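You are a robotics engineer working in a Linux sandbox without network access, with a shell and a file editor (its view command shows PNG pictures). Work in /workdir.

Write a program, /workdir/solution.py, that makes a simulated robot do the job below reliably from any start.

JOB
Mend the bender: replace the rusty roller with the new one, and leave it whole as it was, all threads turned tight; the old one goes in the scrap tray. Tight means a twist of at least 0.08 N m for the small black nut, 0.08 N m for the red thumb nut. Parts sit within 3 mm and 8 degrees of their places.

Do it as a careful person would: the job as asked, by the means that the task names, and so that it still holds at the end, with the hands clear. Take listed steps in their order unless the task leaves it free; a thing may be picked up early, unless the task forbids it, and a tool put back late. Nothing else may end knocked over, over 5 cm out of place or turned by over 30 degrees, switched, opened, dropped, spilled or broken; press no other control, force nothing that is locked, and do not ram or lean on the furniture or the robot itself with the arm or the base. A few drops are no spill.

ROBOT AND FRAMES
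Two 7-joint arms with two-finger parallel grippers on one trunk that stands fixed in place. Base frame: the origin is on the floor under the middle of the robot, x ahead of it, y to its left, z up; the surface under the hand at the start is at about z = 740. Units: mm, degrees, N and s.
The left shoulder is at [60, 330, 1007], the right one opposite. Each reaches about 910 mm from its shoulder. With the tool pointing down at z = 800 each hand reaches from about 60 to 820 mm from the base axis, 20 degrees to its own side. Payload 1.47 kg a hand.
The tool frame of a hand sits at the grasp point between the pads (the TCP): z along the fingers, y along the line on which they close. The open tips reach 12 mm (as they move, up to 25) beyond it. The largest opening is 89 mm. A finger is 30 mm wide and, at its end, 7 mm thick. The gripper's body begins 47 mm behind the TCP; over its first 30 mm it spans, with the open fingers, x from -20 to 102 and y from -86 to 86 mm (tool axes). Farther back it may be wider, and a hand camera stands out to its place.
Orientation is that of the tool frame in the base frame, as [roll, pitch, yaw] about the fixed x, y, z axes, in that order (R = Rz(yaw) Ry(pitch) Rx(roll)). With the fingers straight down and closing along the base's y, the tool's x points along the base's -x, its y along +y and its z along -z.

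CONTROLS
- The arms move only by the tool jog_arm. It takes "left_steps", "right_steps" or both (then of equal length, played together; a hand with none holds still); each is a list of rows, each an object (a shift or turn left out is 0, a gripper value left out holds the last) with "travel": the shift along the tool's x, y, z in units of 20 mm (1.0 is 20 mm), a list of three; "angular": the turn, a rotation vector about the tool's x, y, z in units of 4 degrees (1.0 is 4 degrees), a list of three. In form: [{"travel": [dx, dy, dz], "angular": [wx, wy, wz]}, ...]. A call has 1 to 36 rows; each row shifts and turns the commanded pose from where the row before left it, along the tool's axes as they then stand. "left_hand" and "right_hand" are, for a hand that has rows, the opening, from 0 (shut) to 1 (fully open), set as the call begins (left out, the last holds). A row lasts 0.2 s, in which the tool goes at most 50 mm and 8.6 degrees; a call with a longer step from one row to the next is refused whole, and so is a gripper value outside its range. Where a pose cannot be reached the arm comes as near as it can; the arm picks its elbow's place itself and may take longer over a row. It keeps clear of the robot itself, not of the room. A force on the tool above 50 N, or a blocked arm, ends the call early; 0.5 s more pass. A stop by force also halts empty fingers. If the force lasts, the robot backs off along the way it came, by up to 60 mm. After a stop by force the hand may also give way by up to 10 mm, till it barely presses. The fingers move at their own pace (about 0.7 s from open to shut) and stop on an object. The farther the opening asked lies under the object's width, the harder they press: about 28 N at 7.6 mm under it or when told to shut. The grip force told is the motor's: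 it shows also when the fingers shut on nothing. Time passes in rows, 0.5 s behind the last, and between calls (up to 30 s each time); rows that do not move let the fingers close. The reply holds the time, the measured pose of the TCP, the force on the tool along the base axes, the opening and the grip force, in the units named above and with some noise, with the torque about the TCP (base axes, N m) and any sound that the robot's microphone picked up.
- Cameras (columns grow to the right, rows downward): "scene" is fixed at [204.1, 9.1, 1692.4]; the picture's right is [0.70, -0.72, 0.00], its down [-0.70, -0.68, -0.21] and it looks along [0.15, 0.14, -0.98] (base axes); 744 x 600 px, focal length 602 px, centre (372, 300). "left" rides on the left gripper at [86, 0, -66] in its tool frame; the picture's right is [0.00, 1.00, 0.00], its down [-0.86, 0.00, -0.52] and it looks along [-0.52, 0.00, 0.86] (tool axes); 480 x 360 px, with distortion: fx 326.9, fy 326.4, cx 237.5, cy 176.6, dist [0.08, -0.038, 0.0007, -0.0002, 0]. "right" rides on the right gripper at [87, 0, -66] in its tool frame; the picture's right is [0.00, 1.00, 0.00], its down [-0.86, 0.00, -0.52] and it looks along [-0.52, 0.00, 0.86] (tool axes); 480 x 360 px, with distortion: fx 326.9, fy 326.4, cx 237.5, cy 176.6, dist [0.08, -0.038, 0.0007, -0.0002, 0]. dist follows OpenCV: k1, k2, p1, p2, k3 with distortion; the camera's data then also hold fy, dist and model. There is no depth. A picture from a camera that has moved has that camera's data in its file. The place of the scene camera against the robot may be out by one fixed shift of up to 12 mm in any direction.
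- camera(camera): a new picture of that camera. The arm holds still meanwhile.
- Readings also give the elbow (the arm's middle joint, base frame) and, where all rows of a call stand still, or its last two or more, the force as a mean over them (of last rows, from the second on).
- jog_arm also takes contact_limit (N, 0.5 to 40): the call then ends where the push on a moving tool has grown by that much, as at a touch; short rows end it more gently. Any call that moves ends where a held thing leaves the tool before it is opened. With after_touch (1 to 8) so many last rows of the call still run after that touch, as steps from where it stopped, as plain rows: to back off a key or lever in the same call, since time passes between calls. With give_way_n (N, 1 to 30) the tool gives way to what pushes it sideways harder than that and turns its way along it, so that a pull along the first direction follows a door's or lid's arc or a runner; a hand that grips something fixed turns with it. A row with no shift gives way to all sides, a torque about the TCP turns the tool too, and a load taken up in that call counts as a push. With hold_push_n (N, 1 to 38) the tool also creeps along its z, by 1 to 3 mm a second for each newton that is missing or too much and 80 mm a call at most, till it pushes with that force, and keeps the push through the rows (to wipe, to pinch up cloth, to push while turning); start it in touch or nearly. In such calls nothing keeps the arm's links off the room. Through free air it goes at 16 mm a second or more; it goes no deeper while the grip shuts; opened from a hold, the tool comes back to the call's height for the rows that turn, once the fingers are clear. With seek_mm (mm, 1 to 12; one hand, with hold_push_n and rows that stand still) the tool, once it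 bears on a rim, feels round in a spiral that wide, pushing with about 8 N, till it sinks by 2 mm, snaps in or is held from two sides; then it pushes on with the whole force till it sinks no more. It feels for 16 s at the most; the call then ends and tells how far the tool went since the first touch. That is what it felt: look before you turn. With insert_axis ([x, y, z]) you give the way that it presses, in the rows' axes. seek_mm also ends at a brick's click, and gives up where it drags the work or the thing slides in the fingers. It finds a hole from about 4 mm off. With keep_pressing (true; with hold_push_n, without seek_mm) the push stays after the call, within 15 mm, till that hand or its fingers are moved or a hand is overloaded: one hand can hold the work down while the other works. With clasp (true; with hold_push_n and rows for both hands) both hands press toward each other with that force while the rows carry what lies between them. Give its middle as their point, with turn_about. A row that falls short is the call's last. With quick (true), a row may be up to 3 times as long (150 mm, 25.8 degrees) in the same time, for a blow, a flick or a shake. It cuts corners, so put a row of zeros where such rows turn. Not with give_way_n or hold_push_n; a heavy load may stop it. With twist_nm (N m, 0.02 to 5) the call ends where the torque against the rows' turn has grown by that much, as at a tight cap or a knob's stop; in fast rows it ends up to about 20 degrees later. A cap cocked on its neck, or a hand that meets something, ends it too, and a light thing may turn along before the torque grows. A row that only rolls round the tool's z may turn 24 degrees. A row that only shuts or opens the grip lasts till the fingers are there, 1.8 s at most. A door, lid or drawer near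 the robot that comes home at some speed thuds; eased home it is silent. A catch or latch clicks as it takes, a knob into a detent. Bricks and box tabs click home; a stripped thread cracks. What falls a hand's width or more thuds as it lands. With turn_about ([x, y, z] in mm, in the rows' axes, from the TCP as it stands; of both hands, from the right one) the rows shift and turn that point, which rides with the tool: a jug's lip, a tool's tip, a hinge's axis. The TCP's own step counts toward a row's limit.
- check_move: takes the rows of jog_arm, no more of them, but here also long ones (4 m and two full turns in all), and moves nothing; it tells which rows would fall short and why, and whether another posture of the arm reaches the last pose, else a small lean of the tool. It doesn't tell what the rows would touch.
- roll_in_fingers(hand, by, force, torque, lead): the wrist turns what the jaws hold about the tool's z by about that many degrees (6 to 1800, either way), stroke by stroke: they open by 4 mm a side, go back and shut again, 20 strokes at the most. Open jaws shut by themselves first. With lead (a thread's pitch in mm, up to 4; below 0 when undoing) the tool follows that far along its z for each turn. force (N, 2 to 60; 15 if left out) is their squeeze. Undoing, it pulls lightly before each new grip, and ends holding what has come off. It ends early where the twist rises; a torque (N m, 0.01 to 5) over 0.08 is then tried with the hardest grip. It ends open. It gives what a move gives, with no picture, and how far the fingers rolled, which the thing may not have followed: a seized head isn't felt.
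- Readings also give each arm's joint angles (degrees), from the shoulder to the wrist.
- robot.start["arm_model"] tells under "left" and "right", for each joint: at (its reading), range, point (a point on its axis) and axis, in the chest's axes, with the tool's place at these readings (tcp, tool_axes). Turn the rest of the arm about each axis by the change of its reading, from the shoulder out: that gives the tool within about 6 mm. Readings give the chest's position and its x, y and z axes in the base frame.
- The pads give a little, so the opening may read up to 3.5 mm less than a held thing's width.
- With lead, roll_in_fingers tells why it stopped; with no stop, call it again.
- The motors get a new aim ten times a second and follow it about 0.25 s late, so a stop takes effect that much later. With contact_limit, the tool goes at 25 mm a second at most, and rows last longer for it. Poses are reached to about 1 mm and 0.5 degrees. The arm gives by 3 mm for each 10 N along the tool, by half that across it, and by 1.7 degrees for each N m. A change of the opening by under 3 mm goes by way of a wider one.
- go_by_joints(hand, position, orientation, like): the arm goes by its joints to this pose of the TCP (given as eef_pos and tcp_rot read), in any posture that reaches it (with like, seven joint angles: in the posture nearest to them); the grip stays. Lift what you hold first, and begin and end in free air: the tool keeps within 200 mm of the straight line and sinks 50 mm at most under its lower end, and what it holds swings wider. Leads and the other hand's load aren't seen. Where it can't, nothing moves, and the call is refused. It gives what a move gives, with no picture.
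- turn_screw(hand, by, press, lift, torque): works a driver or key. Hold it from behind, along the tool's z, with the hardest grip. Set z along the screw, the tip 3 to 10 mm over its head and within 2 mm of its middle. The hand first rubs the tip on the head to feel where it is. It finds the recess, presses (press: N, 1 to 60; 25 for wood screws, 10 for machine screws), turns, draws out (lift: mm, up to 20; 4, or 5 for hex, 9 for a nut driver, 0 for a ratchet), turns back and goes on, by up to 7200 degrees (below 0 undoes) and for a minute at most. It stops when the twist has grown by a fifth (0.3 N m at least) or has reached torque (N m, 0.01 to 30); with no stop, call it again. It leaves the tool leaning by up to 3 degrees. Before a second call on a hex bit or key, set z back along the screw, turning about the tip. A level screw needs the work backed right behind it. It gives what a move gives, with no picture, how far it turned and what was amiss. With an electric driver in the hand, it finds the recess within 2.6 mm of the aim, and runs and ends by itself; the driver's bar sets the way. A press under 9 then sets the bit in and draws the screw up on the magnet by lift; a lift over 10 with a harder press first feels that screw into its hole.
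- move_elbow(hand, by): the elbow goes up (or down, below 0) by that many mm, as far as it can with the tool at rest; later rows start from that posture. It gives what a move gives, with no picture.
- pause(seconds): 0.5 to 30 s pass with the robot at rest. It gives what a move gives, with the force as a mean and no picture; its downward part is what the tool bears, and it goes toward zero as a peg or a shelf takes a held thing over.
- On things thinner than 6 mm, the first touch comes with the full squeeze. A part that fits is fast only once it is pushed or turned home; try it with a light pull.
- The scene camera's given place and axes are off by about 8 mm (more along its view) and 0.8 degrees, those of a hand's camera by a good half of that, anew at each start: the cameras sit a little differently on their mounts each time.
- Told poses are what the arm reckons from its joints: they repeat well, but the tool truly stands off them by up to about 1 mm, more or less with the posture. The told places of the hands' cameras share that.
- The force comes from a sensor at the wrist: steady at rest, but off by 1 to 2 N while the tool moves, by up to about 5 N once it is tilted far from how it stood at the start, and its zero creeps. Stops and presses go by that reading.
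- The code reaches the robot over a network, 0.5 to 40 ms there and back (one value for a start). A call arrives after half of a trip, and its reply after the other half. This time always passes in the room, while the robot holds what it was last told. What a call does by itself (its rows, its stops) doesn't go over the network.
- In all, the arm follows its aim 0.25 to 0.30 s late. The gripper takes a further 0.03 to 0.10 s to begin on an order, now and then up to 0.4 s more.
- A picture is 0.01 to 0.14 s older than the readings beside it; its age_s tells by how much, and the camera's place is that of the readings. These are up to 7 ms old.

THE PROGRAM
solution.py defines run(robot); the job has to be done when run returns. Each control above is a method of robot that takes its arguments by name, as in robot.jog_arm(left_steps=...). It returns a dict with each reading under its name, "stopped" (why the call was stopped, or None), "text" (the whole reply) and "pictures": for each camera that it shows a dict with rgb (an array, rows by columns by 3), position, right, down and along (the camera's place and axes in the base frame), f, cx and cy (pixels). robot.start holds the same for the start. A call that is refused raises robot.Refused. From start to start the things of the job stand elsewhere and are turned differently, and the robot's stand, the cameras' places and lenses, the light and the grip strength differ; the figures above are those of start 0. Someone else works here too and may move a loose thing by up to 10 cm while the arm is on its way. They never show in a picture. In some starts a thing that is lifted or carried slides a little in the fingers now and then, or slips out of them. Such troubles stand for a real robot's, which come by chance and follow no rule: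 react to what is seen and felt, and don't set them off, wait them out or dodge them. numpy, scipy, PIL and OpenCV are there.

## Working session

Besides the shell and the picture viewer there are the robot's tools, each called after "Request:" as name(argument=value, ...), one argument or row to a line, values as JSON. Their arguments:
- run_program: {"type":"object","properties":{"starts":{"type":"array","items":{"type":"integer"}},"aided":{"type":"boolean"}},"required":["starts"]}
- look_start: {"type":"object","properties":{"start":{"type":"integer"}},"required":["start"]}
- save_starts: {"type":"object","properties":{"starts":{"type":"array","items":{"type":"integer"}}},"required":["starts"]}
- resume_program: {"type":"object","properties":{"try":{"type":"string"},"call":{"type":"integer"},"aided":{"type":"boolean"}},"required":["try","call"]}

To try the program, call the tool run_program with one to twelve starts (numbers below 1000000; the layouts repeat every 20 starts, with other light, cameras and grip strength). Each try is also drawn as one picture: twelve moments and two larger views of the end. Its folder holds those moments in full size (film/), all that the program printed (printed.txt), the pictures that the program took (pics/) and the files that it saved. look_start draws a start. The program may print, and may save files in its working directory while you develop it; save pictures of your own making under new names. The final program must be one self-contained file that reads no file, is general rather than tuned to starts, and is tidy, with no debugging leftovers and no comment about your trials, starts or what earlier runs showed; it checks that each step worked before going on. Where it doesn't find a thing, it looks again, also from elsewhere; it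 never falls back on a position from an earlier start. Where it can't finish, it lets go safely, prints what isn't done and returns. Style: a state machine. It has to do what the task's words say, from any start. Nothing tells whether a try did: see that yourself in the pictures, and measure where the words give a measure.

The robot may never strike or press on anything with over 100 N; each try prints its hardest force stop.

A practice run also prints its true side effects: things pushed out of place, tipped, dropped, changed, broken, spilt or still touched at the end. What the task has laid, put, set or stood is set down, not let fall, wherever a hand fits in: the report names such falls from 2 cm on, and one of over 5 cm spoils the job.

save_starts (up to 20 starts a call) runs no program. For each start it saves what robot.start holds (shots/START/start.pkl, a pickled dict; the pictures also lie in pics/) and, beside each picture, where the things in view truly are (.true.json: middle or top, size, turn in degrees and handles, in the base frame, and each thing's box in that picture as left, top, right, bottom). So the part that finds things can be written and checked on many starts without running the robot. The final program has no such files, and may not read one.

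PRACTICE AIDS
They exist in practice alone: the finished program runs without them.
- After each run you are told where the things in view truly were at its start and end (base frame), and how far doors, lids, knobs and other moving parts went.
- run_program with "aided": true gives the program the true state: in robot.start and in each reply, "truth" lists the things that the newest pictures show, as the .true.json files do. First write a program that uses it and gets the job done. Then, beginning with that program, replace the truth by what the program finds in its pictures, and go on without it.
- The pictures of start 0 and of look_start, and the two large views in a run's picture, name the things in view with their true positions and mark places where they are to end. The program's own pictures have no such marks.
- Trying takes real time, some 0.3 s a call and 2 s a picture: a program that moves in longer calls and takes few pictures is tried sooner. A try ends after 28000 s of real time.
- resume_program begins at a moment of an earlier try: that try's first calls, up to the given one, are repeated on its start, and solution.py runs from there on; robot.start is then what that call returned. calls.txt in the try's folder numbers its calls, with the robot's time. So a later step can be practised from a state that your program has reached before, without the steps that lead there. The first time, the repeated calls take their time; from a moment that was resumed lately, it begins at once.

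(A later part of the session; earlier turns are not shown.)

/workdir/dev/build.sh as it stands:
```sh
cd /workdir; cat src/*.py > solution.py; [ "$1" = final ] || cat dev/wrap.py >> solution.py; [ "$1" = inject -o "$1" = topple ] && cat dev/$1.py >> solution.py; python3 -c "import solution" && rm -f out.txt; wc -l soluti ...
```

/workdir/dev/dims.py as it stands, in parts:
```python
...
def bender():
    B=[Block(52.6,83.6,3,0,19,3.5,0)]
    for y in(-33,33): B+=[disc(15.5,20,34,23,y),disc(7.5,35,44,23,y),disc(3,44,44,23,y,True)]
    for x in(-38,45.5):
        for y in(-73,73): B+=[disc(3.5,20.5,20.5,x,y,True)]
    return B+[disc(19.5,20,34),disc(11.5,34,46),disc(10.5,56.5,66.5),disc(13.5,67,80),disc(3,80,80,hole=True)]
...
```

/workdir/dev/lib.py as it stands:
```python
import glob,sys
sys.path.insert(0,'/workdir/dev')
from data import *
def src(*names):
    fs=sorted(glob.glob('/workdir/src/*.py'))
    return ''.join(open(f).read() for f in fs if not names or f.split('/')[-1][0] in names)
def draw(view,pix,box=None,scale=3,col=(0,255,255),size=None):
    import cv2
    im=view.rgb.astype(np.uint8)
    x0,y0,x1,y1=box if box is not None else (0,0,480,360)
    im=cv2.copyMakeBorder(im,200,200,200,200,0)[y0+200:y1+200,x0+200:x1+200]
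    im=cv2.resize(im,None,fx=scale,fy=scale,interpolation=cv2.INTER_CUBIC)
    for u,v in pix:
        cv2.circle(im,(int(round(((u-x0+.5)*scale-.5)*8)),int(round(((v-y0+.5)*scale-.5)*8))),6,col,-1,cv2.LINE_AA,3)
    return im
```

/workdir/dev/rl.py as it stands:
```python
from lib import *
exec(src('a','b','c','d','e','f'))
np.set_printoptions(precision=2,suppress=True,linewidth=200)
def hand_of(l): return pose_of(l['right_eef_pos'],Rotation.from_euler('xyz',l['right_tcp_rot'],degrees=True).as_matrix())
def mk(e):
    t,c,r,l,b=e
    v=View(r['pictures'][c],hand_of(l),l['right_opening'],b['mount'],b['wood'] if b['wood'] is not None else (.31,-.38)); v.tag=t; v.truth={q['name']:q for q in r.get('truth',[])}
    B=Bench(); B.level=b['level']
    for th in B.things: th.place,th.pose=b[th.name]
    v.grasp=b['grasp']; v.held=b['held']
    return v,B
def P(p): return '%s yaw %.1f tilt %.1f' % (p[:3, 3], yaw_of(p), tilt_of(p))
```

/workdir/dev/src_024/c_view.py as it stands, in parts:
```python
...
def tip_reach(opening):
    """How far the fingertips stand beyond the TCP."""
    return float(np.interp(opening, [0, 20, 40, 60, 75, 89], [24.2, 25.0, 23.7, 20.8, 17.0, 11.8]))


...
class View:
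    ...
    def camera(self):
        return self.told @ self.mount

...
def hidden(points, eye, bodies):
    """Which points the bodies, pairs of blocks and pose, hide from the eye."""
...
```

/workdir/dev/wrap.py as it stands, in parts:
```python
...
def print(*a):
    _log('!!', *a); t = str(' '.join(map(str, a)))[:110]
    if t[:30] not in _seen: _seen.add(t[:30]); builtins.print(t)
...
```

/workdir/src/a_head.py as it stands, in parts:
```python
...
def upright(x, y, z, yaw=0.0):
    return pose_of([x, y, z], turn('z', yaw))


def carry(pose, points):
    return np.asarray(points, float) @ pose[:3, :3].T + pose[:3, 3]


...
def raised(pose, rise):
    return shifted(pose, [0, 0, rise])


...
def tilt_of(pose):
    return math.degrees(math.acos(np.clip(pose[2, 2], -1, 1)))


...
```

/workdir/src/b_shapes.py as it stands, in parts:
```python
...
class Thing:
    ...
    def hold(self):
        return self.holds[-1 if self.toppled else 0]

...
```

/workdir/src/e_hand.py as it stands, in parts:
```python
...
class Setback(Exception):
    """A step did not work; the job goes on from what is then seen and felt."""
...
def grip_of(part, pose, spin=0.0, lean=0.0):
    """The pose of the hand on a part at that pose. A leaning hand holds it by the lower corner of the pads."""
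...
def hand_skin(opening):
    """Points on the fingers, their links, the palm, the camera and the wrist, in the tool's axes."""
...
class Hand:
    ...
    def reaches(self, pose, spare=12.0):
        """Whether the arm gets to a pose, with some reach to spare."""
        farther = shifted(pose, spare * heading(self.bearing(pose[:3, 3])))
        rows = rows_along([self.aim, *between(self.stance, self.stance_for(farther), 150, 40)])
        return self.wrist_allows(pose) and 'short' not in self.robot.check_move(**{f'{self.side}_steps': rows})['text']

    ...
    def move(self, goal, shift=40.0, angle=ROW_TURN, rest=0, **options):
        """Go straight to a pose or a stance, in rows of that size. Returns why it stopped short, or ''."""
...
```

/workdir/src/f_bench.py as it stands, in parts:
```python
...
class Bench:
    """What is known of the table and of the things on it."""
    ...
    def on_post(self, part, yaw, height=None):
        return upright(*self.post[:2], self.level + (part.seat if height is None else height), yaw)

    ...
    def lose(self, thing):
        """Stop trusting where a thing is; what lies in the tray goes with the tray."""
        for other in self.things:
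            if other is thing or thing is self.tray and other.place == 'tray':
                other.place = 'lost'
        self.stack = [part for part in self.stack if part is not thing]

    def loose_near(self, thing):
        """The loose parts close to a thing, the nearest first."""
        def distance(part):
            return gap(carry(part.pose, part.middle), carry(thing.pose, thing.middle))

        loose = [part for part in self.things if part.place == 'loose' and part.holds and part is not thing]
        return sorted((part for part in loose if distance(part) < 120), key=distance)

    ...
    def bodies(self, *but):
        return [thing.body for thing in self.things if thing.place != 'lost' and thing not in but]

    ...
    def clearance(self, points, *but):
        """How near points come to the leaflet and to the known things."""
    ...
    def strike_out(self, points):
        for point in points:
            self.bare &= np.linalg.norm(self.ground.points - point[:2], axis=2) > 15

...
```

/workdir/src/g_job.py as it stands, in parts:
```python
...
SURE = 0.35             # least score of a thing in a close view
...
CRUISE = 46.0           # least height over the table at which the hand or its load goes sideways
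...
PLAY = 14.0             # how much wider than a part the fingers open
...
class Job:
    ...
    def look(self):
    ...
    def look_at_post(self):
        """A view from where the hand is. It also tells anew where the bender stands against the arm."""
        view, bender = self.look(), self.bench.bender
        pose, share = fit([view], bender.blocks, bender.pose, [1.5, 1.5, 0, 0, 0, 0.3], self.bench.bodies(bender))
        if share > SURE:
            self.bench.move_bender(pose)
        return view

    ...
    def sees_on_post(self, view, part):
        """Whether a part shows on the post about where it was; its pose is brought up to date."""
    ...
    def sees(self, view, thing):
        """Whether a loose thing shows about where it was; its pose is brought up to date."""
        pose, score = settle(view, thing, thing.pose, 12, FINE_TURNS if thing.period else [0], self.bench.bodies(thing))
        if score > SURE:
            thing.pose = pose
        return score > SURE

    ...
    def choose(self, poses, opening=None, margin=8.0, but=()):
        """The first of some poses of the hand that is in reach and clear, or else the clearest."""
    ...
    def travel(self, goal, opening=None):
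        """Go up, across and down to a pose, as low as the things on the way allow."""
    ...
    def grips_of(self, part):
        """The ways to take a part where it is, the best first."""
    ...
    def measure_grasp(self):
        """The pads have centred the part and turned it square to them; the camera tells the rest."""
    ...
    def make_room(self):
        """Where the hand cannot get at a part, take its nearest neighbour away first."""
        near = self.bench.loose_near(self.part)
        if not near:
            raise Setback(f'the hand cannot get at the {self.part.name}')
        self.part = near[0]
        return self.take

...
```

```bash
cd /workdir && rm -rf dev/src_029 && cp -r src dev/src_029 && cat > /tmp/p6.py <<'E'
import sys
sys.path.insert(0,'/workdir/dev'); from sub import sub
sub('g',"""GRIP_LEANS = (0, 15, 30, -15, -28, 45, 75, 90, -90)
LEAN_RANGE = (-28, 50)  # how far the hand can lean close to the table
""","""GRIP_LEANS = (0, 15, 30, -15, -28, 7, -7, 45, 75, -75, 90, -90, 115, -115)
LEAN_RANGE = (-35, 50)  # how far the hand can lean close to the table
""")
sub('g',"pose, leans = pose @ part.flip, LEAN_RANGE[:1]","pose, leans = pose @ part.flip, [-28]")
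sub('g',"if tilt_of(grip) > 140 and carry","if tilt_of(grip) > 130 and carry")
sub('g',"""    def choose(self, poses, opening=None, margin=8.0, but=()):
        \"\"\"The first of some poses of the hand that is in reach and clear, or else the clearest.\"\"\"
""","""    def choose(self, poses, opening=None, margin=8.0, least=-6.0, but=()):
        \"\"\"The first of some poses of the hand that is in reach and clear by the margin, or else the clearest.\"\"\"
""")
sub('g',"if clearance > -6 and self.hand.reaches(pose):","if clearance > least and self.hand.reaches(pose):")
sub('g',"""    def close_on(self, part, grip):
        \"\"\"Go down round a part, shut the fingers, and learn how it sits in them.\"\"\"
        hand, opening = self.hand, self.hand.opening
        hand.move(grip, shift=4, contact_limit=5)
        if np.linalg.norm((hand.pose - grip)[:3, 3]) < 2.5:
            hand.grip(0)
""","""    def plan_grip(self, part, *without):
        \"\"\"A grip on a part and the opening for it, narrow where there is little room; None if there is none.\"\"\"
        but = [*(self.bench.stack if part in self.bench.stack else [part]), *without]
        for play, margin, least in [(PLAY, 4, 4), (9, 2, 2), (5, 2, -3)]:
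            with contextlib.suppress(Setback):
                return self.choose(self.grips_of(part), part.width + play, margin, least, but), part.width + play
        return None

    def close_on(self, part, grip):
        \"\"\"Go down round a part, shut the fingers, and learn how it sits in them.\"\"\"
        hand, opening = self.hand, self.hand.opening
        hand.move(grip, shift=4, contact_limit=5)
        short = np.linalg.norm((hand.pose - grip)[:3, 3])
        if short < 5.5:
            hand.grip(0)
""")
sub('g',"""        if not (part is self.bench.crank and part.toppled):
            self.measure_grasp()
""","""        if short < 2.5 and not (part is self.bench.crank and part.toppled):
            self.measure_grasp()
""")
sub('g',"""        on_post = part in bench.stack
        neighbours = bench.stack if on_post else [part]
        for _ in range(4):
            try:
                grip = self.choose(self.grips_of(part), part.width + PLAY, 4, but=neighbours)
            except Setback:
                return self.make_room
            room = bench.clearance(carry(grip, hand_skin(part.width + PLAY)), *neighbours)
            opening = part.width + np.clip(PLAY + 2 * (room - 2), 5, PLAY)
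            self.travel(raised(grip, max(30, CRUISE - part.hold.over)), opening)
            if on_post and not part.is_askew:
                self.sees_on_post(self.look_at_post(), part)
            elif not self.sees(self.look(), part) and not part.is_askew:
                bench.lose(part)
                return self.decide
""","""        for _ in range(4):
            plan = self.plan_grip(part)
            if plan is None:
                return self.make_room
            grip, opening = plan
            self.travel(raised(grip, max(30, CRUISE - part.hold.over)), opening)
            if not self.is_still_there(part):
                bench.lose(part)
                return self.decide
""")
sub('g',"""    def make_room(self):
        \"\"\"Where the hand cannot get at a part, take its nearest neighbour away first.\"\"\"
        near = self.bench.loose_near(self.part)
        if not near:
            raise Setback(f'the hand cannot get at the {self.part.name}')
        self.part = near[0]
        return self.take
""","""    def make_room(self):
        \"\"\"Where the hand cannot get at a part, first take away the neighbour that is in the way.\"\"\"
        blocked = self.part
        self.part = next((part for part in self.bench.loose_near(blocked) if self.plan_grip(blocked, part)), None)
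        if self.part is None:
            raise Setback(f'the hand cannot get at the {blocked.name}')
        self.bench.strike_out(carry(self.part.pose, self.part.skin))
        return self.take
""")
sub('g',"""    # ------------------------------------------------------------ getting about
""","""    def is_still_there(self, part):
        \"\"\"A last look at a part before it is taken. One that is askew or hidden from here is left to the fingers.\"\"\"
        if part in self.bench.stack and not part.is_askew:
            self.sees_on_post(self.look_at_post(), part)
            return True
        view = self.look()
        covered = hidden(carry(part.pose, part.skin), view.camera[:3, 3], self.bench.bodies(part))
        return covered.mean() > 0.5 or self.sees(view, part) or part.is_askew

    # ------------------------------------------------------------ getting about
""")
sub('g',"return bench.clearance(points, part) > 10","return bench.clearance(points, part) > (30 if part.toppled else 10)")
sub('g',"if score < SURE + 0.03 or bench","if score < SURE + 0.03 - 0.05 * self.vain_searches or bench")
sub('e',"np.interp(abs(lean), [0, 15, 30, 60], [15, 6, 4, -4])","np.interp(abs(lean), [0, 7, 15, 30, 60], [15, 4, 6, 4, -4])")
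E
python3 /tmp/p6.py; cat > dev/t16.py <<'E'
from rl import *
GL=(0, 15, 30, -15, -28, 7, -7, 45, 75, -75, 90, -90, 115, -115)
B=Bench()
# pad cover of the contact line
for part,top,seg in [(B.rusty,True,(0,13.8)),(B.nut,True,(0,12.8)),(B.crank,True,(10,38)),(B.nut,False,(0,12.8)),(B.rusty,False,(26.2,35.6))]:
    part.toppled=top
    row=[]
    for lean in GL:
        if top==(abs(lean)<45): continue
        g=grip_of(part,np.eye(4),0,lean)
        z=np.linspace(*seg,50); pts=np.c_[np.full(50,part.hold.along),np.zeros(50),z]
        l=carry(np.linalg.inv(g),pts); depth=tip_reach(part.width)-l[:,2]
        ins=(np.abs(l[:,0])<14)&(depth>1)
        row.append('%d: %.0fmm d%.0f'%(lean,ins.mean()*(seg[1]-seg[0]),depth[ins].max() if ins.any() else -1))
    print(part.name,top,' | '.join(row))
# nut behind the post
B=Bench(); B.bender.place,B.bender.pose='table',upright(353,20,740)
for p in (B.rusty,B.crank,B.spacer): p.place,p.pose='post',B.on_post(p,-90)
for at in [(397,22),(393,20),(390,20)]:
  pose=upright(*at,760)
  for play in (14,9,5):
    r=sorted([(B.clearance(carry(grip_of(B.nut,pose,s,l),hand_skin(B.nut.width+play))),s,l) for s in range(0,360,30) for l in GL[:8]])[::-1]
    print(at,play,[(round(c,1),s,l) for c,s,l in r[:5]])
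E
python3 dev/t16.py | sed 's/np.float64//g'
```

```text
rusty roller True 45: 14mm d15 | 75: 14mm d10 | -75: 14mm d10 | 90: 14mm d4 | -90: 14mm d4 | 115: 0mm d-1 | -115: 0mm d-1
red thumb nut True 45: 9mm d7 | 75: 8mm d7 | -75: 8mm d7 | 90: 9mm d4 | -90: 9mm d4 | 115: 7mm d4 | -115: 7mm d4
crank True 45: 21mm d16 | 75: 20mm d10 | -75: 20mm d10 | 90: 21mm d4 | -90: 21mm d4 | 115: 7mm d4 | -115: 7mm d4
red thumb nut False 0: 9mm d10 | 15: 8mm d8 | 30: 7mm d7 | -15: 8mm d8 | -28: 7mm d7 | 7: 9mm d10 | -7: 9mm d10
rusty roller False 0: 7mm d8 | 15: 5mm d6 | 30: 4mm d5 | -15: 5mm d6 | -28: 4mm d5 | 7: 6mm d7 | -7: 6mm d7
(397, 22) 14 [((0.1), 0, -7), ((0.1), 180, 7), ((-0.1), 180, 30), ((-0.4), 0, -28), ((-1.7), 0, 45)]
(397, 22) 9 [((0.8), 180, 7), ((0.8), 0, -7), ((0.5), 180, 30), ((0.2), 0, -28), ((0.0), 150, -28)]
(397, 22) 5 [((2.0), 330, -15), ((2.0), 150, 15), ((2.0), 330, -7), ((2.0), 150, 7), ((1.7), 0, -7)]
(393, 20) 14 [((-2.3), 180, 30), ((-2.4), 0, -28), ((-2.8), 180, 15), ((-2.8), 0, -15), ((-3.0), 0, 30)]
(393, 20) 9 [((-1.8), 0, -7), ((-1.8), 180, 7), ((-1.8), 180, 30), ((-2.0), 0, -28), ((-2.4), 180, 15)]
(393, 20) 5 [((-0.5), 180, 30), ((-0.6), 0, -7), ((-0.6), 180, 7), ((-0.7), 0, -28), ((-1.3), 0, 45)]
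(390, 20) 14 [((-2.3), 180, 30), ((-2.4), 0, -28), ((-2.9), 180, 15), ((-2.9), 0, -15), ((-3.0), 180, 7)]
(390, 20) 9 [((-2.0), 180, 30), ((-2.0), 0, -28), ((-2.4), 180, 15), ((-2.4), 0, -15), ((-2.6), 180, 7)]
(390, 20) 5 [((-1.7), 180, 30), ((-1.8), 0, -28), ((-2.1), 180, 15), ((-2.1), 0, -15), ((-2.3), 180, 7)]
```

```bash
cd /workdir && cat > /tmp/p7.py <<'E'
import sys
sys.path.insert(0,'/workdir/dev'); from sub import sub
sub('e',"np.interp(abs(lean), [0, 7, 15, 30, 60], [15, 4, 6, 4, -4])","np.interp(abs(lean), [0, 7, 15, 30, 60, 90, 115], [15, 4, 6, 4, -4, -4, -13])")
E
python3 /tmp/p7.py; python3 dev/t16.py | head -1; awk 'length>120{print FILENAME": "FNR}' src/*.py; grep -n "but=" src/g_job.py; sh dev/build.sh inject; grep -n "INJECT\|^STATE" runs/029_start27/out.txt | head -12; cat runs/029_start27/calls.txt | sed -n 60,70p | cut -c1-100
```

```text
rusty roller True 45: 14mm d15 | 75: 14mm d10 | -75: 14mm d10 | 90: 14mm d4 | -90: 14mm d4 | 115: 14mm d8 | -115: 14mm d8
140:    def choose(self, poses, opening=None, margin=8.0, least=-6.0, but=()):
586:                                for lean in (0, 12, 22, 32, 42) for side in (0, 25, -25, 50, -50)), but=[tray])
1821 solution.py
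1:STATE park_left_arm None cpu 1
3:STATE find_bender None cpu 1
8:STATE survey None cpu 2
15:STATE measure_bender None cpu 2
33:STATE search scrap tray cpu 5
43:STATE search new roller cpu 7
52:STATE unscrew red thumb nut cpu 16
70:STATE lift red thumb nut cpu 17
73:STATE put_aside red thumb nut cpu 17
74:!! INJECT red thumb nut put_aside
81:STATE recover red thumb nut cpu 17
87:STATE search red thumb nut cpu 17
60 222.9 s roll_in_fingers
61 223.7 s jog_arm
62 267.1 s roll_in_fingers
63 268.3 s jog_arm
64 268.3 s check_move
65 269.8 s jog_arm
66 271.1 s jog_arm
67 272.3 s jog_arm
68 272.3 s camera
69 273.5 s jog_arm
70 274.6 s jog_arm
```

Request:
run_program(
  starts=[21,27,31,34,35,22,25,24,26,32],
  aided=true,
)

```text
start 21: the program ran to its end; ended at 645 s after 321 calls; force stops 0; side effects: none; picture: runs/030_start21/film.png
truly, at the start (base frame, mm): new roller middle [438.0, 119.0, 758.0], turned 168.0 degrees; brass guide roller middle [376.0, 53.0, 767.0], turned -90.0 degrees; brass guide roller middle [376.0, -13.0, 767.0], turned -90.0 degrees; crank middle [353.0, -15.0, 805.0], turned -90.0 degrees; white spacer middle [353.0, 20.0, 802.0], turned -90.0 degrees; small black nut middle [376.0, 53.0, 779.0], turned -90.0 degrees; small black nut middle [376.0, -13.0, 779.0], turned -90.0 degrees; red thumb nut middle [353.0, 20.0, 813.0], turned -90.0 degrees; rusty roller middle [353.0, 20.0, 778.0], turned -90.0 degrees; scrap top [307.0, 247.0, 744.0], turned -60.0 degrees; bender leaflet middle [592.0, 130.0, 873.0], turned -91.0 degrees; scrap tray middle [307.0, 247.0, 754.0], turned -60.0 degrees; pick carton middle [353.0, -290.0, 749.0], turned -82.0 degrees; knob carton middle [433.0, -300.0, 752.0], turned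 -96.0 degrees; pickup carton middle [518.0, -290.0, 753.0], turned -86.0 degrees; wax tin middle [273.0, -300.0, 749.0], turned -90.0 degrees
truly, at the end (base frame, mm): new roller middle [353.0, 20.0, 778.0], turned 180.0 degrees; brass guide roller middle [376.0, 53.0, 767.0], turned -90.0 degrees; brass guide roller middle [376.0, -13.0, 767.0], turned -90.0 degrees; crank middle [353.0, -15.0, 805.0], turned -90.0 degrees; white spacer middle [351.0, 114.0, 751.0], turned -5.0 degrees; small black nut middle [376.0, 53.0, 779.0], turned -90.0 degrees; small black nut middle [376.0, -13.0, 779.0], turned -90.0 degrees; red thumb nut middle [447.0, 21.0, 746.0], turned 0.0 degrees; rusty roller middle [309.0, 245.0, 762.0], turned -113.0 degrees; scrap top [307.0, 247.0, 744.0], turned -60.0 degrees; bender leaflet middle [592.0, 130.0, 873.0], turned -91.0 degrees
put_aside: the held thing left the tool
scrap: the held thing left the tool
make_room: the hand cannot get at the white spacer
Not done: the white spacer is not on the post; the red thumb nut is not on the post; the thumb nut is not tigh

start 27: the program ran to its end; ended at 790 s after 259 calls; force stops 0; side effects: none; picture: runs/030_start27/film.png
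truly, at the start (base frame, mm): new roller middle [310.0, 130.0, 758.0], turned -6.0 degrees; brass guide roller middle [376.0, 53.0, 767.0], turned -90.0 degrees; brass guide roller middle [376.0, -13.0, 767.0], turned -90.0 degrees; crank middle [353.0, -15.0, 805.0], turned -90.0 degrees; white spacer middle [353.0, 20.0, 802.0], turned -90.0 degrees; small black nut middle [376.0, 53.0, 779.0], turned -90.0 degrees; small black nut middle [376.0, -13.0, 779.0], turned -90.0 degrees; red thumb nut middle [353.0, 20.0, 813.0], turned -90.0 degrees; rusty roller middle [353.0, 20.0, 778.0], turned -90.0 degrees; scrap top [304.0, 251.0, 744.0], turned -124.0 degrees; bender leaflet middle [581.0, 146.0, 873.0], turned -92.0 degrees; knob carton middle [433.0, -300.0, 752.0], turned -96.0 degrees; pickup carton middle [518.0, -290.0, 753.0], turned -86.0 degrees; scrap tray middle [304.0, 251.0, 754.0], turned -124.0 degrees; pick carton middle [353.0, -290.0, 749.0], turned -82.0 degrees; wax tin middle [273.0, -300.0, 749.0], turned -90.0 degrees
truly, at the end (base frame, mm): new roller middle [310.0, 130.0, 758.0], turned -6.0 degrees; brass guide roller middle [376.0, 53.0, 767.0], turned -90.0 degrees; brass guide roller middle [376.0, -13.0, 767.0], turned -90.0 degrees; crank middle [348.0, -100.0, 751.0], turned -24.0 degrees; white spacer middle [448.0, 80.0, 745.0], turned 2.0 degrees; small black nut middle [376.0, 53.0, 779.0], turned -90.0 degrees; small black nut middle [376.0, -13.0, 779.0], turned -90.0 degrees; red thumb nut middle [467.0, 14.0, 746.0], turned 1.0 degrees; rusty roller middle [353.0, 20.0, 778.0], turned -90.0 degrees; scrap top [304.0, 251.0, 744.0], turned -124.0 degrees; bender leaflet middle [581.0, 146.0, 873.0], turned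 -92.0 degrees
truly, parts that move: blue card box inner wall turns from 90 (shut) to 0 (open) degrees: 0 at the start, 0 to 0 on the way, 0 at the end; blue card box wall top turns from 90 (shut) to 0 (open) degrees: 0 at the start, 0 to 0 on the way, 0 at the end; blue card box left front ear turns from 90 (shut) to 0 (open) degrees: -0 at the start, -0 to -0 on the way, -0 at the end; blue card box right front ear turns from 90 (shut) to 0 (open) degrees: -0 at the start, -0 to -0 on the way, -0 at the end
put_aside: the held thing left the tool
make_room: the hand cannot get at the crank
Not done: the new roller is not on the post; the crank is not on the post; the white spacer is not on the post

start 31: the program ran to its end; ended at 978 s after 540 calls; force stops 0; side effects: none; picture: runs/030_start31/film.png
truly, at the start (base frame, mm): new roller middle [483.0, 112.0, 758.0], turned 29.0 degrees; brass guide roller middle [376.0, 53.0, 767.0], turned -90.0 degrees; brass guide roller middle [376.0, -13.0, 767.0], turned -90.0 degrees; crank middle [353.0, -15.0, 805.0], turned -90.0 degrees; white spacer middle [353.0, 20.0, 802.0], turned -90.0 degrees; small black nut middle [376.0, 53.0, 779.0], turned -90.0 degrees; small black nut middle [376.0, -13.0, 779.0], turned -90.0 degrees; red thumb nut middle [353.0, 20.0, 813.0], turned -90.0 degrees; rusty roller middle [353.0, 20.0, 778.0], turned -90.0 degrees; scrap top [360.0, 246.0, 744.0], turned -82.0 degrees; scrap tray middle [360.0, 246.0, 754.0], turned -82.0 degrees; knob carton middle [433.0, -300.0, 752.0], turned -96.0 degrees; pickup carton middle [518.0, -290.0, 753.0], turned -86.0 degrees; pick carton middle [353.0, -290.0, 749.0], turned -82.0 degrees; bender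 leaflet middle [668.0, 95.0, 873.0], turned -101.0 degrees; wax tin middle [273.0, -300.0, 749.0], turned -90.0 degrees
truly, at the end (base frame, mm): new roller middle [353.0, 20.0, 778.0], turned 1.0 degrees; brass guide roller middle [376.0, 53.0, 767.0], turned -90.0 degrees; brass guide roller middle [376.0, -13.0, 767.0], turned -90.0 degrees; crank middle [353.0, -15.0, 805.0], turned -90.0 degrees; white spacer middle [353.0, 20.0, 802.0], turned -121.0 degrees; small black nut middle [376.0, 53.0, 779.0], turned -90.0 degrees; small black nut middle [376.0, -13.0, 779.0], turned -90.0 degrees; red thumb nut middle [353.0, 20.0, 813.0], turned 29.0 degrees; rusty roller middle [358.0, 272.0, 762.0], turned 154.0 degrees; scrap top [358.0, 272.0, 744.0], turned -83.0 degrees; scrap tray middle [358.0, 272.0, 754.0], turned -83.0 degrees; bender leaflet middle [668.0, 95.0, 873.0], turned -101.0 degrees
truly, parts that move: blue card box inner wall turns from 90 (shut) to 0 (open) degrees: 0 at the start, 0 to 0 on the way, 0 at the end
put_aside: the held thing left the tool
scrap: the held thing left the tool
put_on: the crank has slid in the fingers
start_thread: the thumb nut slides over its thread, so it is face down
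The bender is mended and the rusty roller is in the scrap tray.

start 34: the program ran to its end; ended at 1581 s after 632 calls; force stops 0; side effects: none; picture: runs/030_start34/film.png
truly, at the start (base frame, mm): new roller middle [462.0, 109.0, 758.0], turned 123.0 degrees; brass guide roller middle [376.0, 53.0, 767.0], turned -90.0 degrees; brass guide roller middle [376.0, -13.0, 767.0], turned -90.0 degrees; crank middle [353.0, -14.0, 805.0], turned -90.0 degrees; white spacer middle [353.0, 20.0, 802.0], turned -90.0 degrees; small black nut middle [376.0, 53.0, 779.0], turned -90.0 degrees; small black nut middle [376.0, -13.0, 779.0], turned -90.0 degrees; red thumb nut middle [353.0, 20.0, 813.0], turned -90.0 degrees; rusty roller middle [353.0, 20.0, 778.0], turned -90.0 degrees; scrap top [372.0, 269.0, 744.0], turned -61.0 degrees; knob carton middle [433.0, -300.0, 752.0], turned -96.0 degrees; pickup carton middle [518.0, -290.0, 753.0], turned -86.0 degrees; pick carton middle [353.0, -290.0, 749.0], turned -82.0 degrees; wax tin middle [273.0, -300.0, 749.0], turned -90.0 degrees; scrap tray middle [372.0, 269.0, 754.0], turned -61.0 degrees; blue card box inner wall middle [403.0, -421.0, 741.0], turned to 0.0 degrees (shut 90.0, open 0.0)
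truly, at the end (base frame, mm): new roller middle [436.0, -79.0, 756.0], turned 166.0 degrees; brass guide roller middle [376.0, 53.0, 767.0], turned -90.0 degrees; brass guide roller middle [376.0, -13.0, 767.0], turned -90.0 degrees; crank middle [351.0, -138.0, 760.0], turned -90.0 degrees; white spacer middle [352.0, 152.0, 745.0], turned 60.0 degrees; small black nut middle [376.0, 53.0, 779.0], turned -90.0 degrees; small black nut middle [376.0, -13.0, 779.0], turned -90.0 degrees; red thumb nut middle [472.0, -29.0, 746.0], turned -45.0 degrees; rusty roller middle [372.0, 270.0, 762.0], turned -118.0 degrees; scrap top [372.0, 269.0, 744.0], turned -61.0 degrees; scrap tray middle [372.0, 269.0, 754.0], turned -61.0 degrees; bender leaflet middle [651.0, 166.0, 873.0], turned -100.0 degrees; pick carton middle [353.0, -290.0, 749.0], turned -82.0 degrees; knob carton middle [433.0, -300.0, 752.0], turned -96.0 degrees; pickup carton middle [518.0, -290.0, 753.0], turned -86.0 degrees
truly, parts that move: blue card box inner wall turns from 90 (shut) to 0 (open) degrees: 0 at the start, 0 to 0 on the way, 0 at the end; blue card box wall top turns from 90 (shut) to 0 (open) degrees: 0 at the start, 0 to 0 on the way, 0 at the end; blue card box left front ear turns from 90 (shut) to 0 (open) degrees: -0 at the start, -0 to -0 on the way, -0 at the end; blue card box front wall turns from 90 (shut) to 0 (open) degrees: -0 at the start, -0 to -0 on the way, -0 at the end
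lift: the held thing left the tool
put_on: the held thing left the tool
search: the new roller is not to be seen
put_aside: the held thing left the tool
Not done: the new roller is not on the post; the crank is not on the post; the white spacer is not on the post

start 35: the program ran to its end; ended at 816 s after 430 calls; force stops 0; side effects: none; picture: runs/030_start35/film.png
truly, at the start (base frame, mm): new roller middle [717.0, -107.0, 758.0], turned -160.0 degrees; brass guide roller middle [576.0, 53.0, 767.0], turned -90.0 degrees; brass guide roller middle [576.0, -13.0, 767.0], turned -90.0 degrees; crank middle [553.0, -14.0, 805.0], turned -90.0 degrees; white spacer middle [553.0, 20.0, 802.0], turned -90.0 degrees; small black nut middle [576.0, 53.0, 779.0], turned -90.0 degrees; small black nut middle [576.0, -13.0, 779.0], turned -90.0 degrees; red thumb nut middle [553.0, 20.0, 813.0], turned -90.0 degrees; rusty roller middle [553.0, 20.0, 778.0], turned -90.0 degrees; scrap top [614.0, 260.0, 744.0], turned -87.0 degrees; scrap tray middle [614.0, 260.0, 754.0], turned -87.0 degrees; wax tin middle [473.0, -300.0, 749.0], turned -90.0 degrees; pick carton middle [553.0, -290.0, 749.0], turned -82.0 degrees
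truly, at the end (base frame, mm): new roller middle [553.0, 20.0, 778.0], turned 179.0 degrees; brass guide roller middle [576.0, 53.0, 767.0], turned -90.0 degrees; brass guide roller middle [576.0, -13.0, 767.0], turned -90.0 degrees; crank middle [553.0, -14.0, 805.0], turned -91.0 degrees; white spacer middle [553.0, 20.0, 802.0], turned 157.0 degrees; small black nut middle [576.0, 53.0, 779.0], turned -90.0 degrees; small black nut middle [576.0, -13.0, 779.0], turned -90.0 degrees; red thumb nut middle [553.0, 20.0, 813.0], turned -90.0 degrees; rusty roller middle [613.0, 257.0, 762.0], turned -133.0 degrees; scrap top [614.0, 260.0, 744.0], turned -87.0 degrees; scrap tray middle [614.0, 260.0, 754.0], turned -87.0 degrees; bender leaflet middle [869.0, 75.0, 873.0], turned -86.0 degrees
lift: the held thing left the tool
scrap: the held thing left the tool
put_on: the held thing left the tool
The bender is mended and the rusty roller is in the scrap tray.

start 22: the program ran to its end; ended at 937 s after 609 calls; force stops 0; side effects: none; picture: runs/030_start22/film.png
truly, at the start (base frame, mm): new roller middle [536.0, -17.0, 758.0], turned 98.0 degrees; brass guide roller middle [426.0, 103.0, 767.0], turned -90.0 degrees; brass guide roller middle [426.0, 37.0, 767.0], turned -90.0 degrees; crank middle [403.0, 35.0, 805.0], turned -90.0 degrees; white spacer middle [403.0, 70.0, 802.0], turned -90.0 degrees; small black nut middle [426.0, 103.0, 779.0], turned -90.0 degrees; small black nut middle [426.0, 37.0, 779.0], turned -90.0 degrees; red thumb nut middle [403.0, 70.0, 813.0], turned -90.0 degrees; rusty roller middle [403.0, 70.0, 778.0], turned -90.0 degrees; scrap top [329.0, 254.0, 744.0], turned -68.0 degrees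; knob carton middle [483.0, -250.0, 752.0], turned -96.0 degrees; pick carton middle [403.0, -240.0, 749.0], turned -82.0 degrees; pickup carton middle [568.0, -240.0, 753.0], turned -86.0 degrees; wax tin middle [323.0, -250.0, 749.0], turned -90.0 degrees; bender leaflet middle [703.0, 129.0, 873.0], turned -94.0 degrees; scrap tray middle [329.0, 254.0, 754.0], turned -68.0 degrees
truly, at the end (base frame, mm): new roller middle [403.0, 70.0, 778.0], turned 90.0 degrees; brass guide roller middle [426.0, 103.0, 767.0], turned -90.0 degrees; brass guide roller middle [426.0, 37.0, 767.0], turned -90.0 degrees; crank middle [403.0, 35.0, 805.0], turned -90.0 degrees; white spacer middle [401.0, -64.0, 745.0], turned -90.0 degrees; small black nut middle [426.0, 103.0, 779.0], turned -90.0 degrees; small black nut middle [426.0, 37.0, 779.0], turned -90.0 degrees; red thumb nut middle [510.0, 69.0, 746.0], turned 0.0 degrees; rusty roller middle [329.0, 254.0, 762.0], turned 65.0 degrees; scrap top [329.0, 254.0, 744.0], turned -68.0 degrees; pick carton middle [403.0, -240.0, 749.0], turned -82.0 degrees; knob carton middle [483.0, -250.0, 752.0], turned -96.0 degrees; wax tin middle [323.0, -250.0, 749.0], turned -90.0 degrees; pickup carton middle [568.0, -240.0, 753.0], turned -86.0 degrees; bender leaflet middle [703.0, 129.0, 873.0], turned -94.0 degrees; blue card box inner wall middle [453.0, -371.0, 741.0], turned to 0.0 degrees (shut 90.0, open 0.0)
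truly, parts that move: blue card box inner wall turns from 90 (shut) to 0 (open) degrees: 0 at the start, 0 to 0 on the way, 0 at the end
scrap: the held thing left the tool
Not done: the white spacer is not on the post; the red thumb nut is not on the post; the thumb nut is not tigh

start 25: the program ran to its end; ended at 847 s after 379 calls; force stops 0; side effects: none; picture: runs/030_start25/film.png
truly, at the start (base frame, mm): new roller middle [322.0, -108.0, 758.0], turned 178.0 degrees; brass guide roller middle [376.0, 53.0, 767.0], turned -90.0 degrees; brass guide roller middle [376.0, -13.0, 767.0], turned -90.0 degrees; crank middle [353.0, -15.0, 805.0], turned -90.0 degrees; white spacer middle [353.0, 20.0, 802.0], turned -90.0 degrees; small black nut middle [376.0, 53.0, 779.0], turned -90.0 degrees; small black nut middle [376.0, -13.0, 779.0], turned -90.0 degrees; red thumb nut middle [353.0, 20.0, 813.0], turned -90.0 degrees; rusty roller middle [353.0, 20.0, 778.0], turned -90.0 degrees; scrap top [403.0, 243.0, 744.0], turned -111.0 degrees; scrap tray middle [403.0, 243.0, 754.0], turned -111.0 degrees; pick carton middle [353.0, -290.0, 749.0], turned -82.0 degrees; knob carton middle [433.0, -300.0, 752.0], turned -96.0 degrees; wax tin middle [273.0, -300.0, 749.0], turned -90.0 degrees; bender leaflet middle [638.0, 4.0, 873.0], turned -104.0 degrees; pickup carton middle [518.0, -290.0, 753.0], turned -86.0 degrees
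truly, at the end (base frame, mm): new roller middle [353.0, 20.0, 778.0], turned -180.0 degrees; brass guide roller middle [376.0, 53.0, 767.0], turned -90.0 degrees; brass guide roller middle [376.0, -13.0, 767.0], turned -90.0 degrees; crank middle [353.0, -15.0, 805.0], turned -90.0 degrees; white spacer middle [353.0, 20.0, 802.0], turned 142.0 degrees; small black nut middle [376.0, 53.0, 779.0], turned -90.0 degrees; small black nut middle [376.0, -13.0, 779.0], turned -90.0 degrees; red thumb nut middle [353.0, 20.0, 813.0], turned -156.0 degrees; rusty roller middle [402.0, 243.0, 762.0], turned -121.0 degrees; scrap top [403.0, 243.0, 744.0], turned -111.0 degrees; scrap tray middle [403.0, 243.0, 754.0], turned -111.0 degrees; bender leaflet middle [638.0, 4.0, 873.0], turned -104.0 degrees
truly, parts that move: blue card box inner wall turns from 90 (shut) to 0 (open) degrees: 0 at the start, 0 to 0 on the way, 0 at the end
put_aside: the held thing left the tool
put_on: stopped in row 2 (right hand): the held thing left the tool
The bender is mended and the rusty roller is in the scrap tray.

start 24: the program ran to its end; ended at 841 s after 357 calls; force stops 0; side effects: none; picture: runs/030_start24/film.png
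truly, at the start (base frame, mm): new roller middle [409.0, -29.0, 758.0], turned 178.0 degrees; brass guide roller middle [426.0, 153.0, 767.0], turned -90.0 degrees; brass guide roller middle [426.0, 87.0, 767.0], turned -90.0 degrees; crank middle [403.0, 86.0, 805.0], turned -90.0 degrees; white spacer middle [403.0, 120.0, 802.0], turned -90.0 degrees; small black nut middle [426.0, 153.0, 779.0], turned -90.0 degrees; small black nut middle [426.0, 87.0, 779.0], turned -90.0 degrees; red thumb nut middle [403.0, 120.0, 813.0], turned -90.0 degrees; rusty roller middle [403.0, 120.0, 778.0], turned -90.0 degrees; scrap top [457.0, 304.0, 744.0], turned -108.0 degrees; pick carton middle [403.0, -190.0, 749.0], turned -82.0 degrees; wax tin middle [323.0, -200.0, 749.0], turned -90.0 degrees; knob carton middle [483.0, -200.0, 752.0], turned -96.0 degrees; scrap tray middle [457.0, 304.0, 754.0], turned -108.0 degrees; pickup carton middle [568.0, -190.0, 753.0], turned -86.0 degrees; bender leaflet middle [709.0, 162.0, 873.0], turned -76.0 degrees
truly, at the end (base frame, mm): new roller middle [403.0, 120.0, 778.0], turned 180.0 degrees; brass guide roller middle [426.0, 153.0, 767.0], turned -90.0 degrees; brass guide roller middle [426.0, 87.0, 767.0], turned -90.0 degrees; crank middle [403.0, 85.0, 805.0], turned -91.0 degrees; white spacer middle [403.0, 120.0, 802.0], turned 60.0 degrees; small black nut middle [426.0, 153.0, 779.0], turned -90.0 degrees; small black nut middle [426.0, 87.0, 779.0], turned -90.0 degrees; red thumb nut middle [403.0, 120.0, 813.0], turned -61.0 degrees; rusty roller middle [455.0, 303.0, 762.0], turned -122.0 degrees; scrap top [457.0, 304.0, 744.0], turned -108.0 degrees; scrap tray middle [457.0, 304.0, 754.0], turned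 -108.0 degrees; bender leaflet middle [709.0, 162.0, 873.0], turned -76.0 degrees
truly, parts that move: blue card box inner wall turns from 90 (shut) to 0 (open) degrees: 0 at the start, 0 to 0 on the way, 0 at the end; blue card box right front ear turns from 90 (shut) to 0 (open) degrees: -0 at the start, -0 to -0 on the way, -0 at the end
put_on: the held thing left the tool
The bender is mended and the rusty roller is in the scrap tray.

start 26: the program ran to its end; ended at 373 s after 153 calls; force stops 0; side effects: none; picture: runs/030_start26/film.png
truly, at the start (base frame, mm): new roller middle [335.0, -51.0, 758.0], turned -62.0 degrees; brass guide roller middle [376.0, 153.0, 767.0], turned -90.0 degrees; brass guide roller middle [376.0, 87.0, 767.0], turned -90.0 degrees; crank middle [353.0, 85.0, 805.0], turned -90.0 degrees; white spacer middle [353.0, 120.0, 802.0], turned -90.0 degrees; small black nut middle [376.0, 153.0, 779.0], turned -90.0 degrees; small black nut middle [376.0, 87.0, 779.0], turned -90.0 degrees; red thumb nut middle [353.0, 120.0, 813.0], turned -90.0 degrees; rusty roller middle [353.0, 120.0, 778.0], turned -90.0 degrees; scrap top [376.0, 305.0, 744.0], turned -109.0 degrees; scrap tray middle [376.0, 305.0, 754.0], turned -109.0 degrees; bender leaflet middle [661.0, 193.0, 873.0], turned -92.0 degrees; pickup carton middle [518.0, -190.0, 753.0], turned -86.0 degrees; knob carton middle [433.0, -200.0, 752.0], turned -96.0 degrees; pick carton middle [353.0, -190.0, 749.0], turned -82.0 degrees; wax tin middle [273.0, -200.0, 749.0], turned -90.0 degrees
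truly, at the end (base frame, mm): new roller middle [335.0, -51.0, 758.0], turned -62.0 degrees; brass guide roller middle [376.0, 153.0, 767.0], turned -90.0 degrees; brass guide roller middle [376.0, 87.0, 767.0], turned -90.0 degrees; crank middle [353.0, 85.0, 805.0], turned -90.0 degrees; white spacer middle [462.0, 105.0, 764.0], turned -2.0 degrees; small black nut middle [376.0, 153.0, 779.0], turned -90.0 degrees; small black nut middle [376.0, 87.0, 779.0], turned -90.0 degrees; red thumb nut middle [460.0, 117.0, 746.0], turned 0.0 degrees; rusty roller middle [353.0, 120.0, 778.0], turned -90.0 degrees; scrap top [376.0, 305.0, 744.0], turned -109.0 degrees; pick carton middle [353.0, -190.0, 749.0], turned -82.0 degrees; knob carton middle [433.0, -200.0, 752.0], turned -96.0 degrees; wax tin middle [273.0, -200.0, 749.0], turned -90.0 degrees; pickup carton middle [518.0, -190.0, 753.0], turned -86.0 degrees
truly, parts that move: blue card box inner wall turns from 90 (shut) to 0 (open) degrees: 0 at the start, 0 to 0 on the way, 0 at the end; blue card box wall top turns from 90 (shut) to 0 (open) degrees: 0 at the start, 0 to 0 on the way, 0 at the end
put_aside: the held thing left the tool
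make_room: the hand cannot get at the white spacer
Not done: the new roller is not on the post; the white spacer is not on the post; the red thumb nut is not on

start 32: the program ran to its end; ended at 336 s after 126 calls; force stops 0; side effects: none; picture: runs/030_start32/film.png
truly, at the start (base frame, mm): new roller middle [293.0, -115.0, 758.0], turned -124.0 degrees; brass guide roller middle [376.0, 53.0, 767.0], turned -90.0 degrees; brass guide roller middle [376.0, -13.0, 767.0], turned -90.0 degrees; crank middle [353.0, -14.0, 805.0], turned -90.0 degrees; white spacer middle [353.0, 20.0, 802.0], turned -90.0 degrees; small black nut middle [376.0, 53.0, 779.0], turned -90.0 degrees; small black nut middle [376.0, -13.0, 779.0], turned -90.0 degrees; red thumb nut middle [353.0, 20.0, 813.0], turned -90.0 degrees; rusty roller middle [353.0, 20.0, 778.0], turned -90.0 degrees; scrap top [386.0, 224.0, 744.0], turned -114.0 degrees; scrap tray middle [386.0, 224.0, 754.0], turned -114.0 degrees; bender leaflet middle [658.0, 130.0, 873.0], turned -92.0 degrees; pick carton middle [353.0, -290.0, 749.0], turned -82.0 degrees; knob carton middle [433.0, -300.0, 752.0], turned -96.0 degrees; wax tin middle [273.0, -300.0, 749.0], turned -90.0 degrees; pickup carton middle [518.0, -290.0, 753.0], turned -86.0 degrees
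truly, at the end (base frame, mm): new roller middle [293.0, -115.0, 758.0], turned -124.0 degrees; brass guide roller middle [376.0, 53.0, 767.0], turned -90.0 degrees; brass guide roller middle [376.0, -13.0, 767.0], turned -90.0 degrees; crank middle [353.0, -15.0, 805.0], turned -90.0 degrees; white spacer middle [353.0, 20.0, 802.0], turned 47.0 degrees; small black nut middle [376.0, 53.0, 779.0], turned -90.0 degrees; small black nut middle [376.0, -13.0, 779.0], turned -90.0 degrees; red thumb nut middle [385.0, 17.0, 774.0], turned 87.0 degrees; rusty roller middle [353.0, 20.0, 778.0], turned -90.0 degrees; scrap top [386.0, 224.0, 744.0], turned -114.0 degrees; bender leaflet middle [658.0, 130.0, 873.0], turned -92.0 degrees; scrap tray middle [386.0, 224.0, 754.0], turned -114.0 degrees
truly, parts that move: blue card box inner wall turns from 90 (shut) to 0 (open) degrees: 0 at the start, 0 to 0 on the way, 0 at the end; blue card box wall top turns from 90 (shut) to 0 (open) degrees: 0 at the start, 0 to 0 on the way, 0 at the end
put_aside: the held thing left the tool
make_room: the hand cannot get at the red thumb nut
Not done: the new roller is not on the post; the red thumb nut is not on the post; the rusty roller is not in
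```

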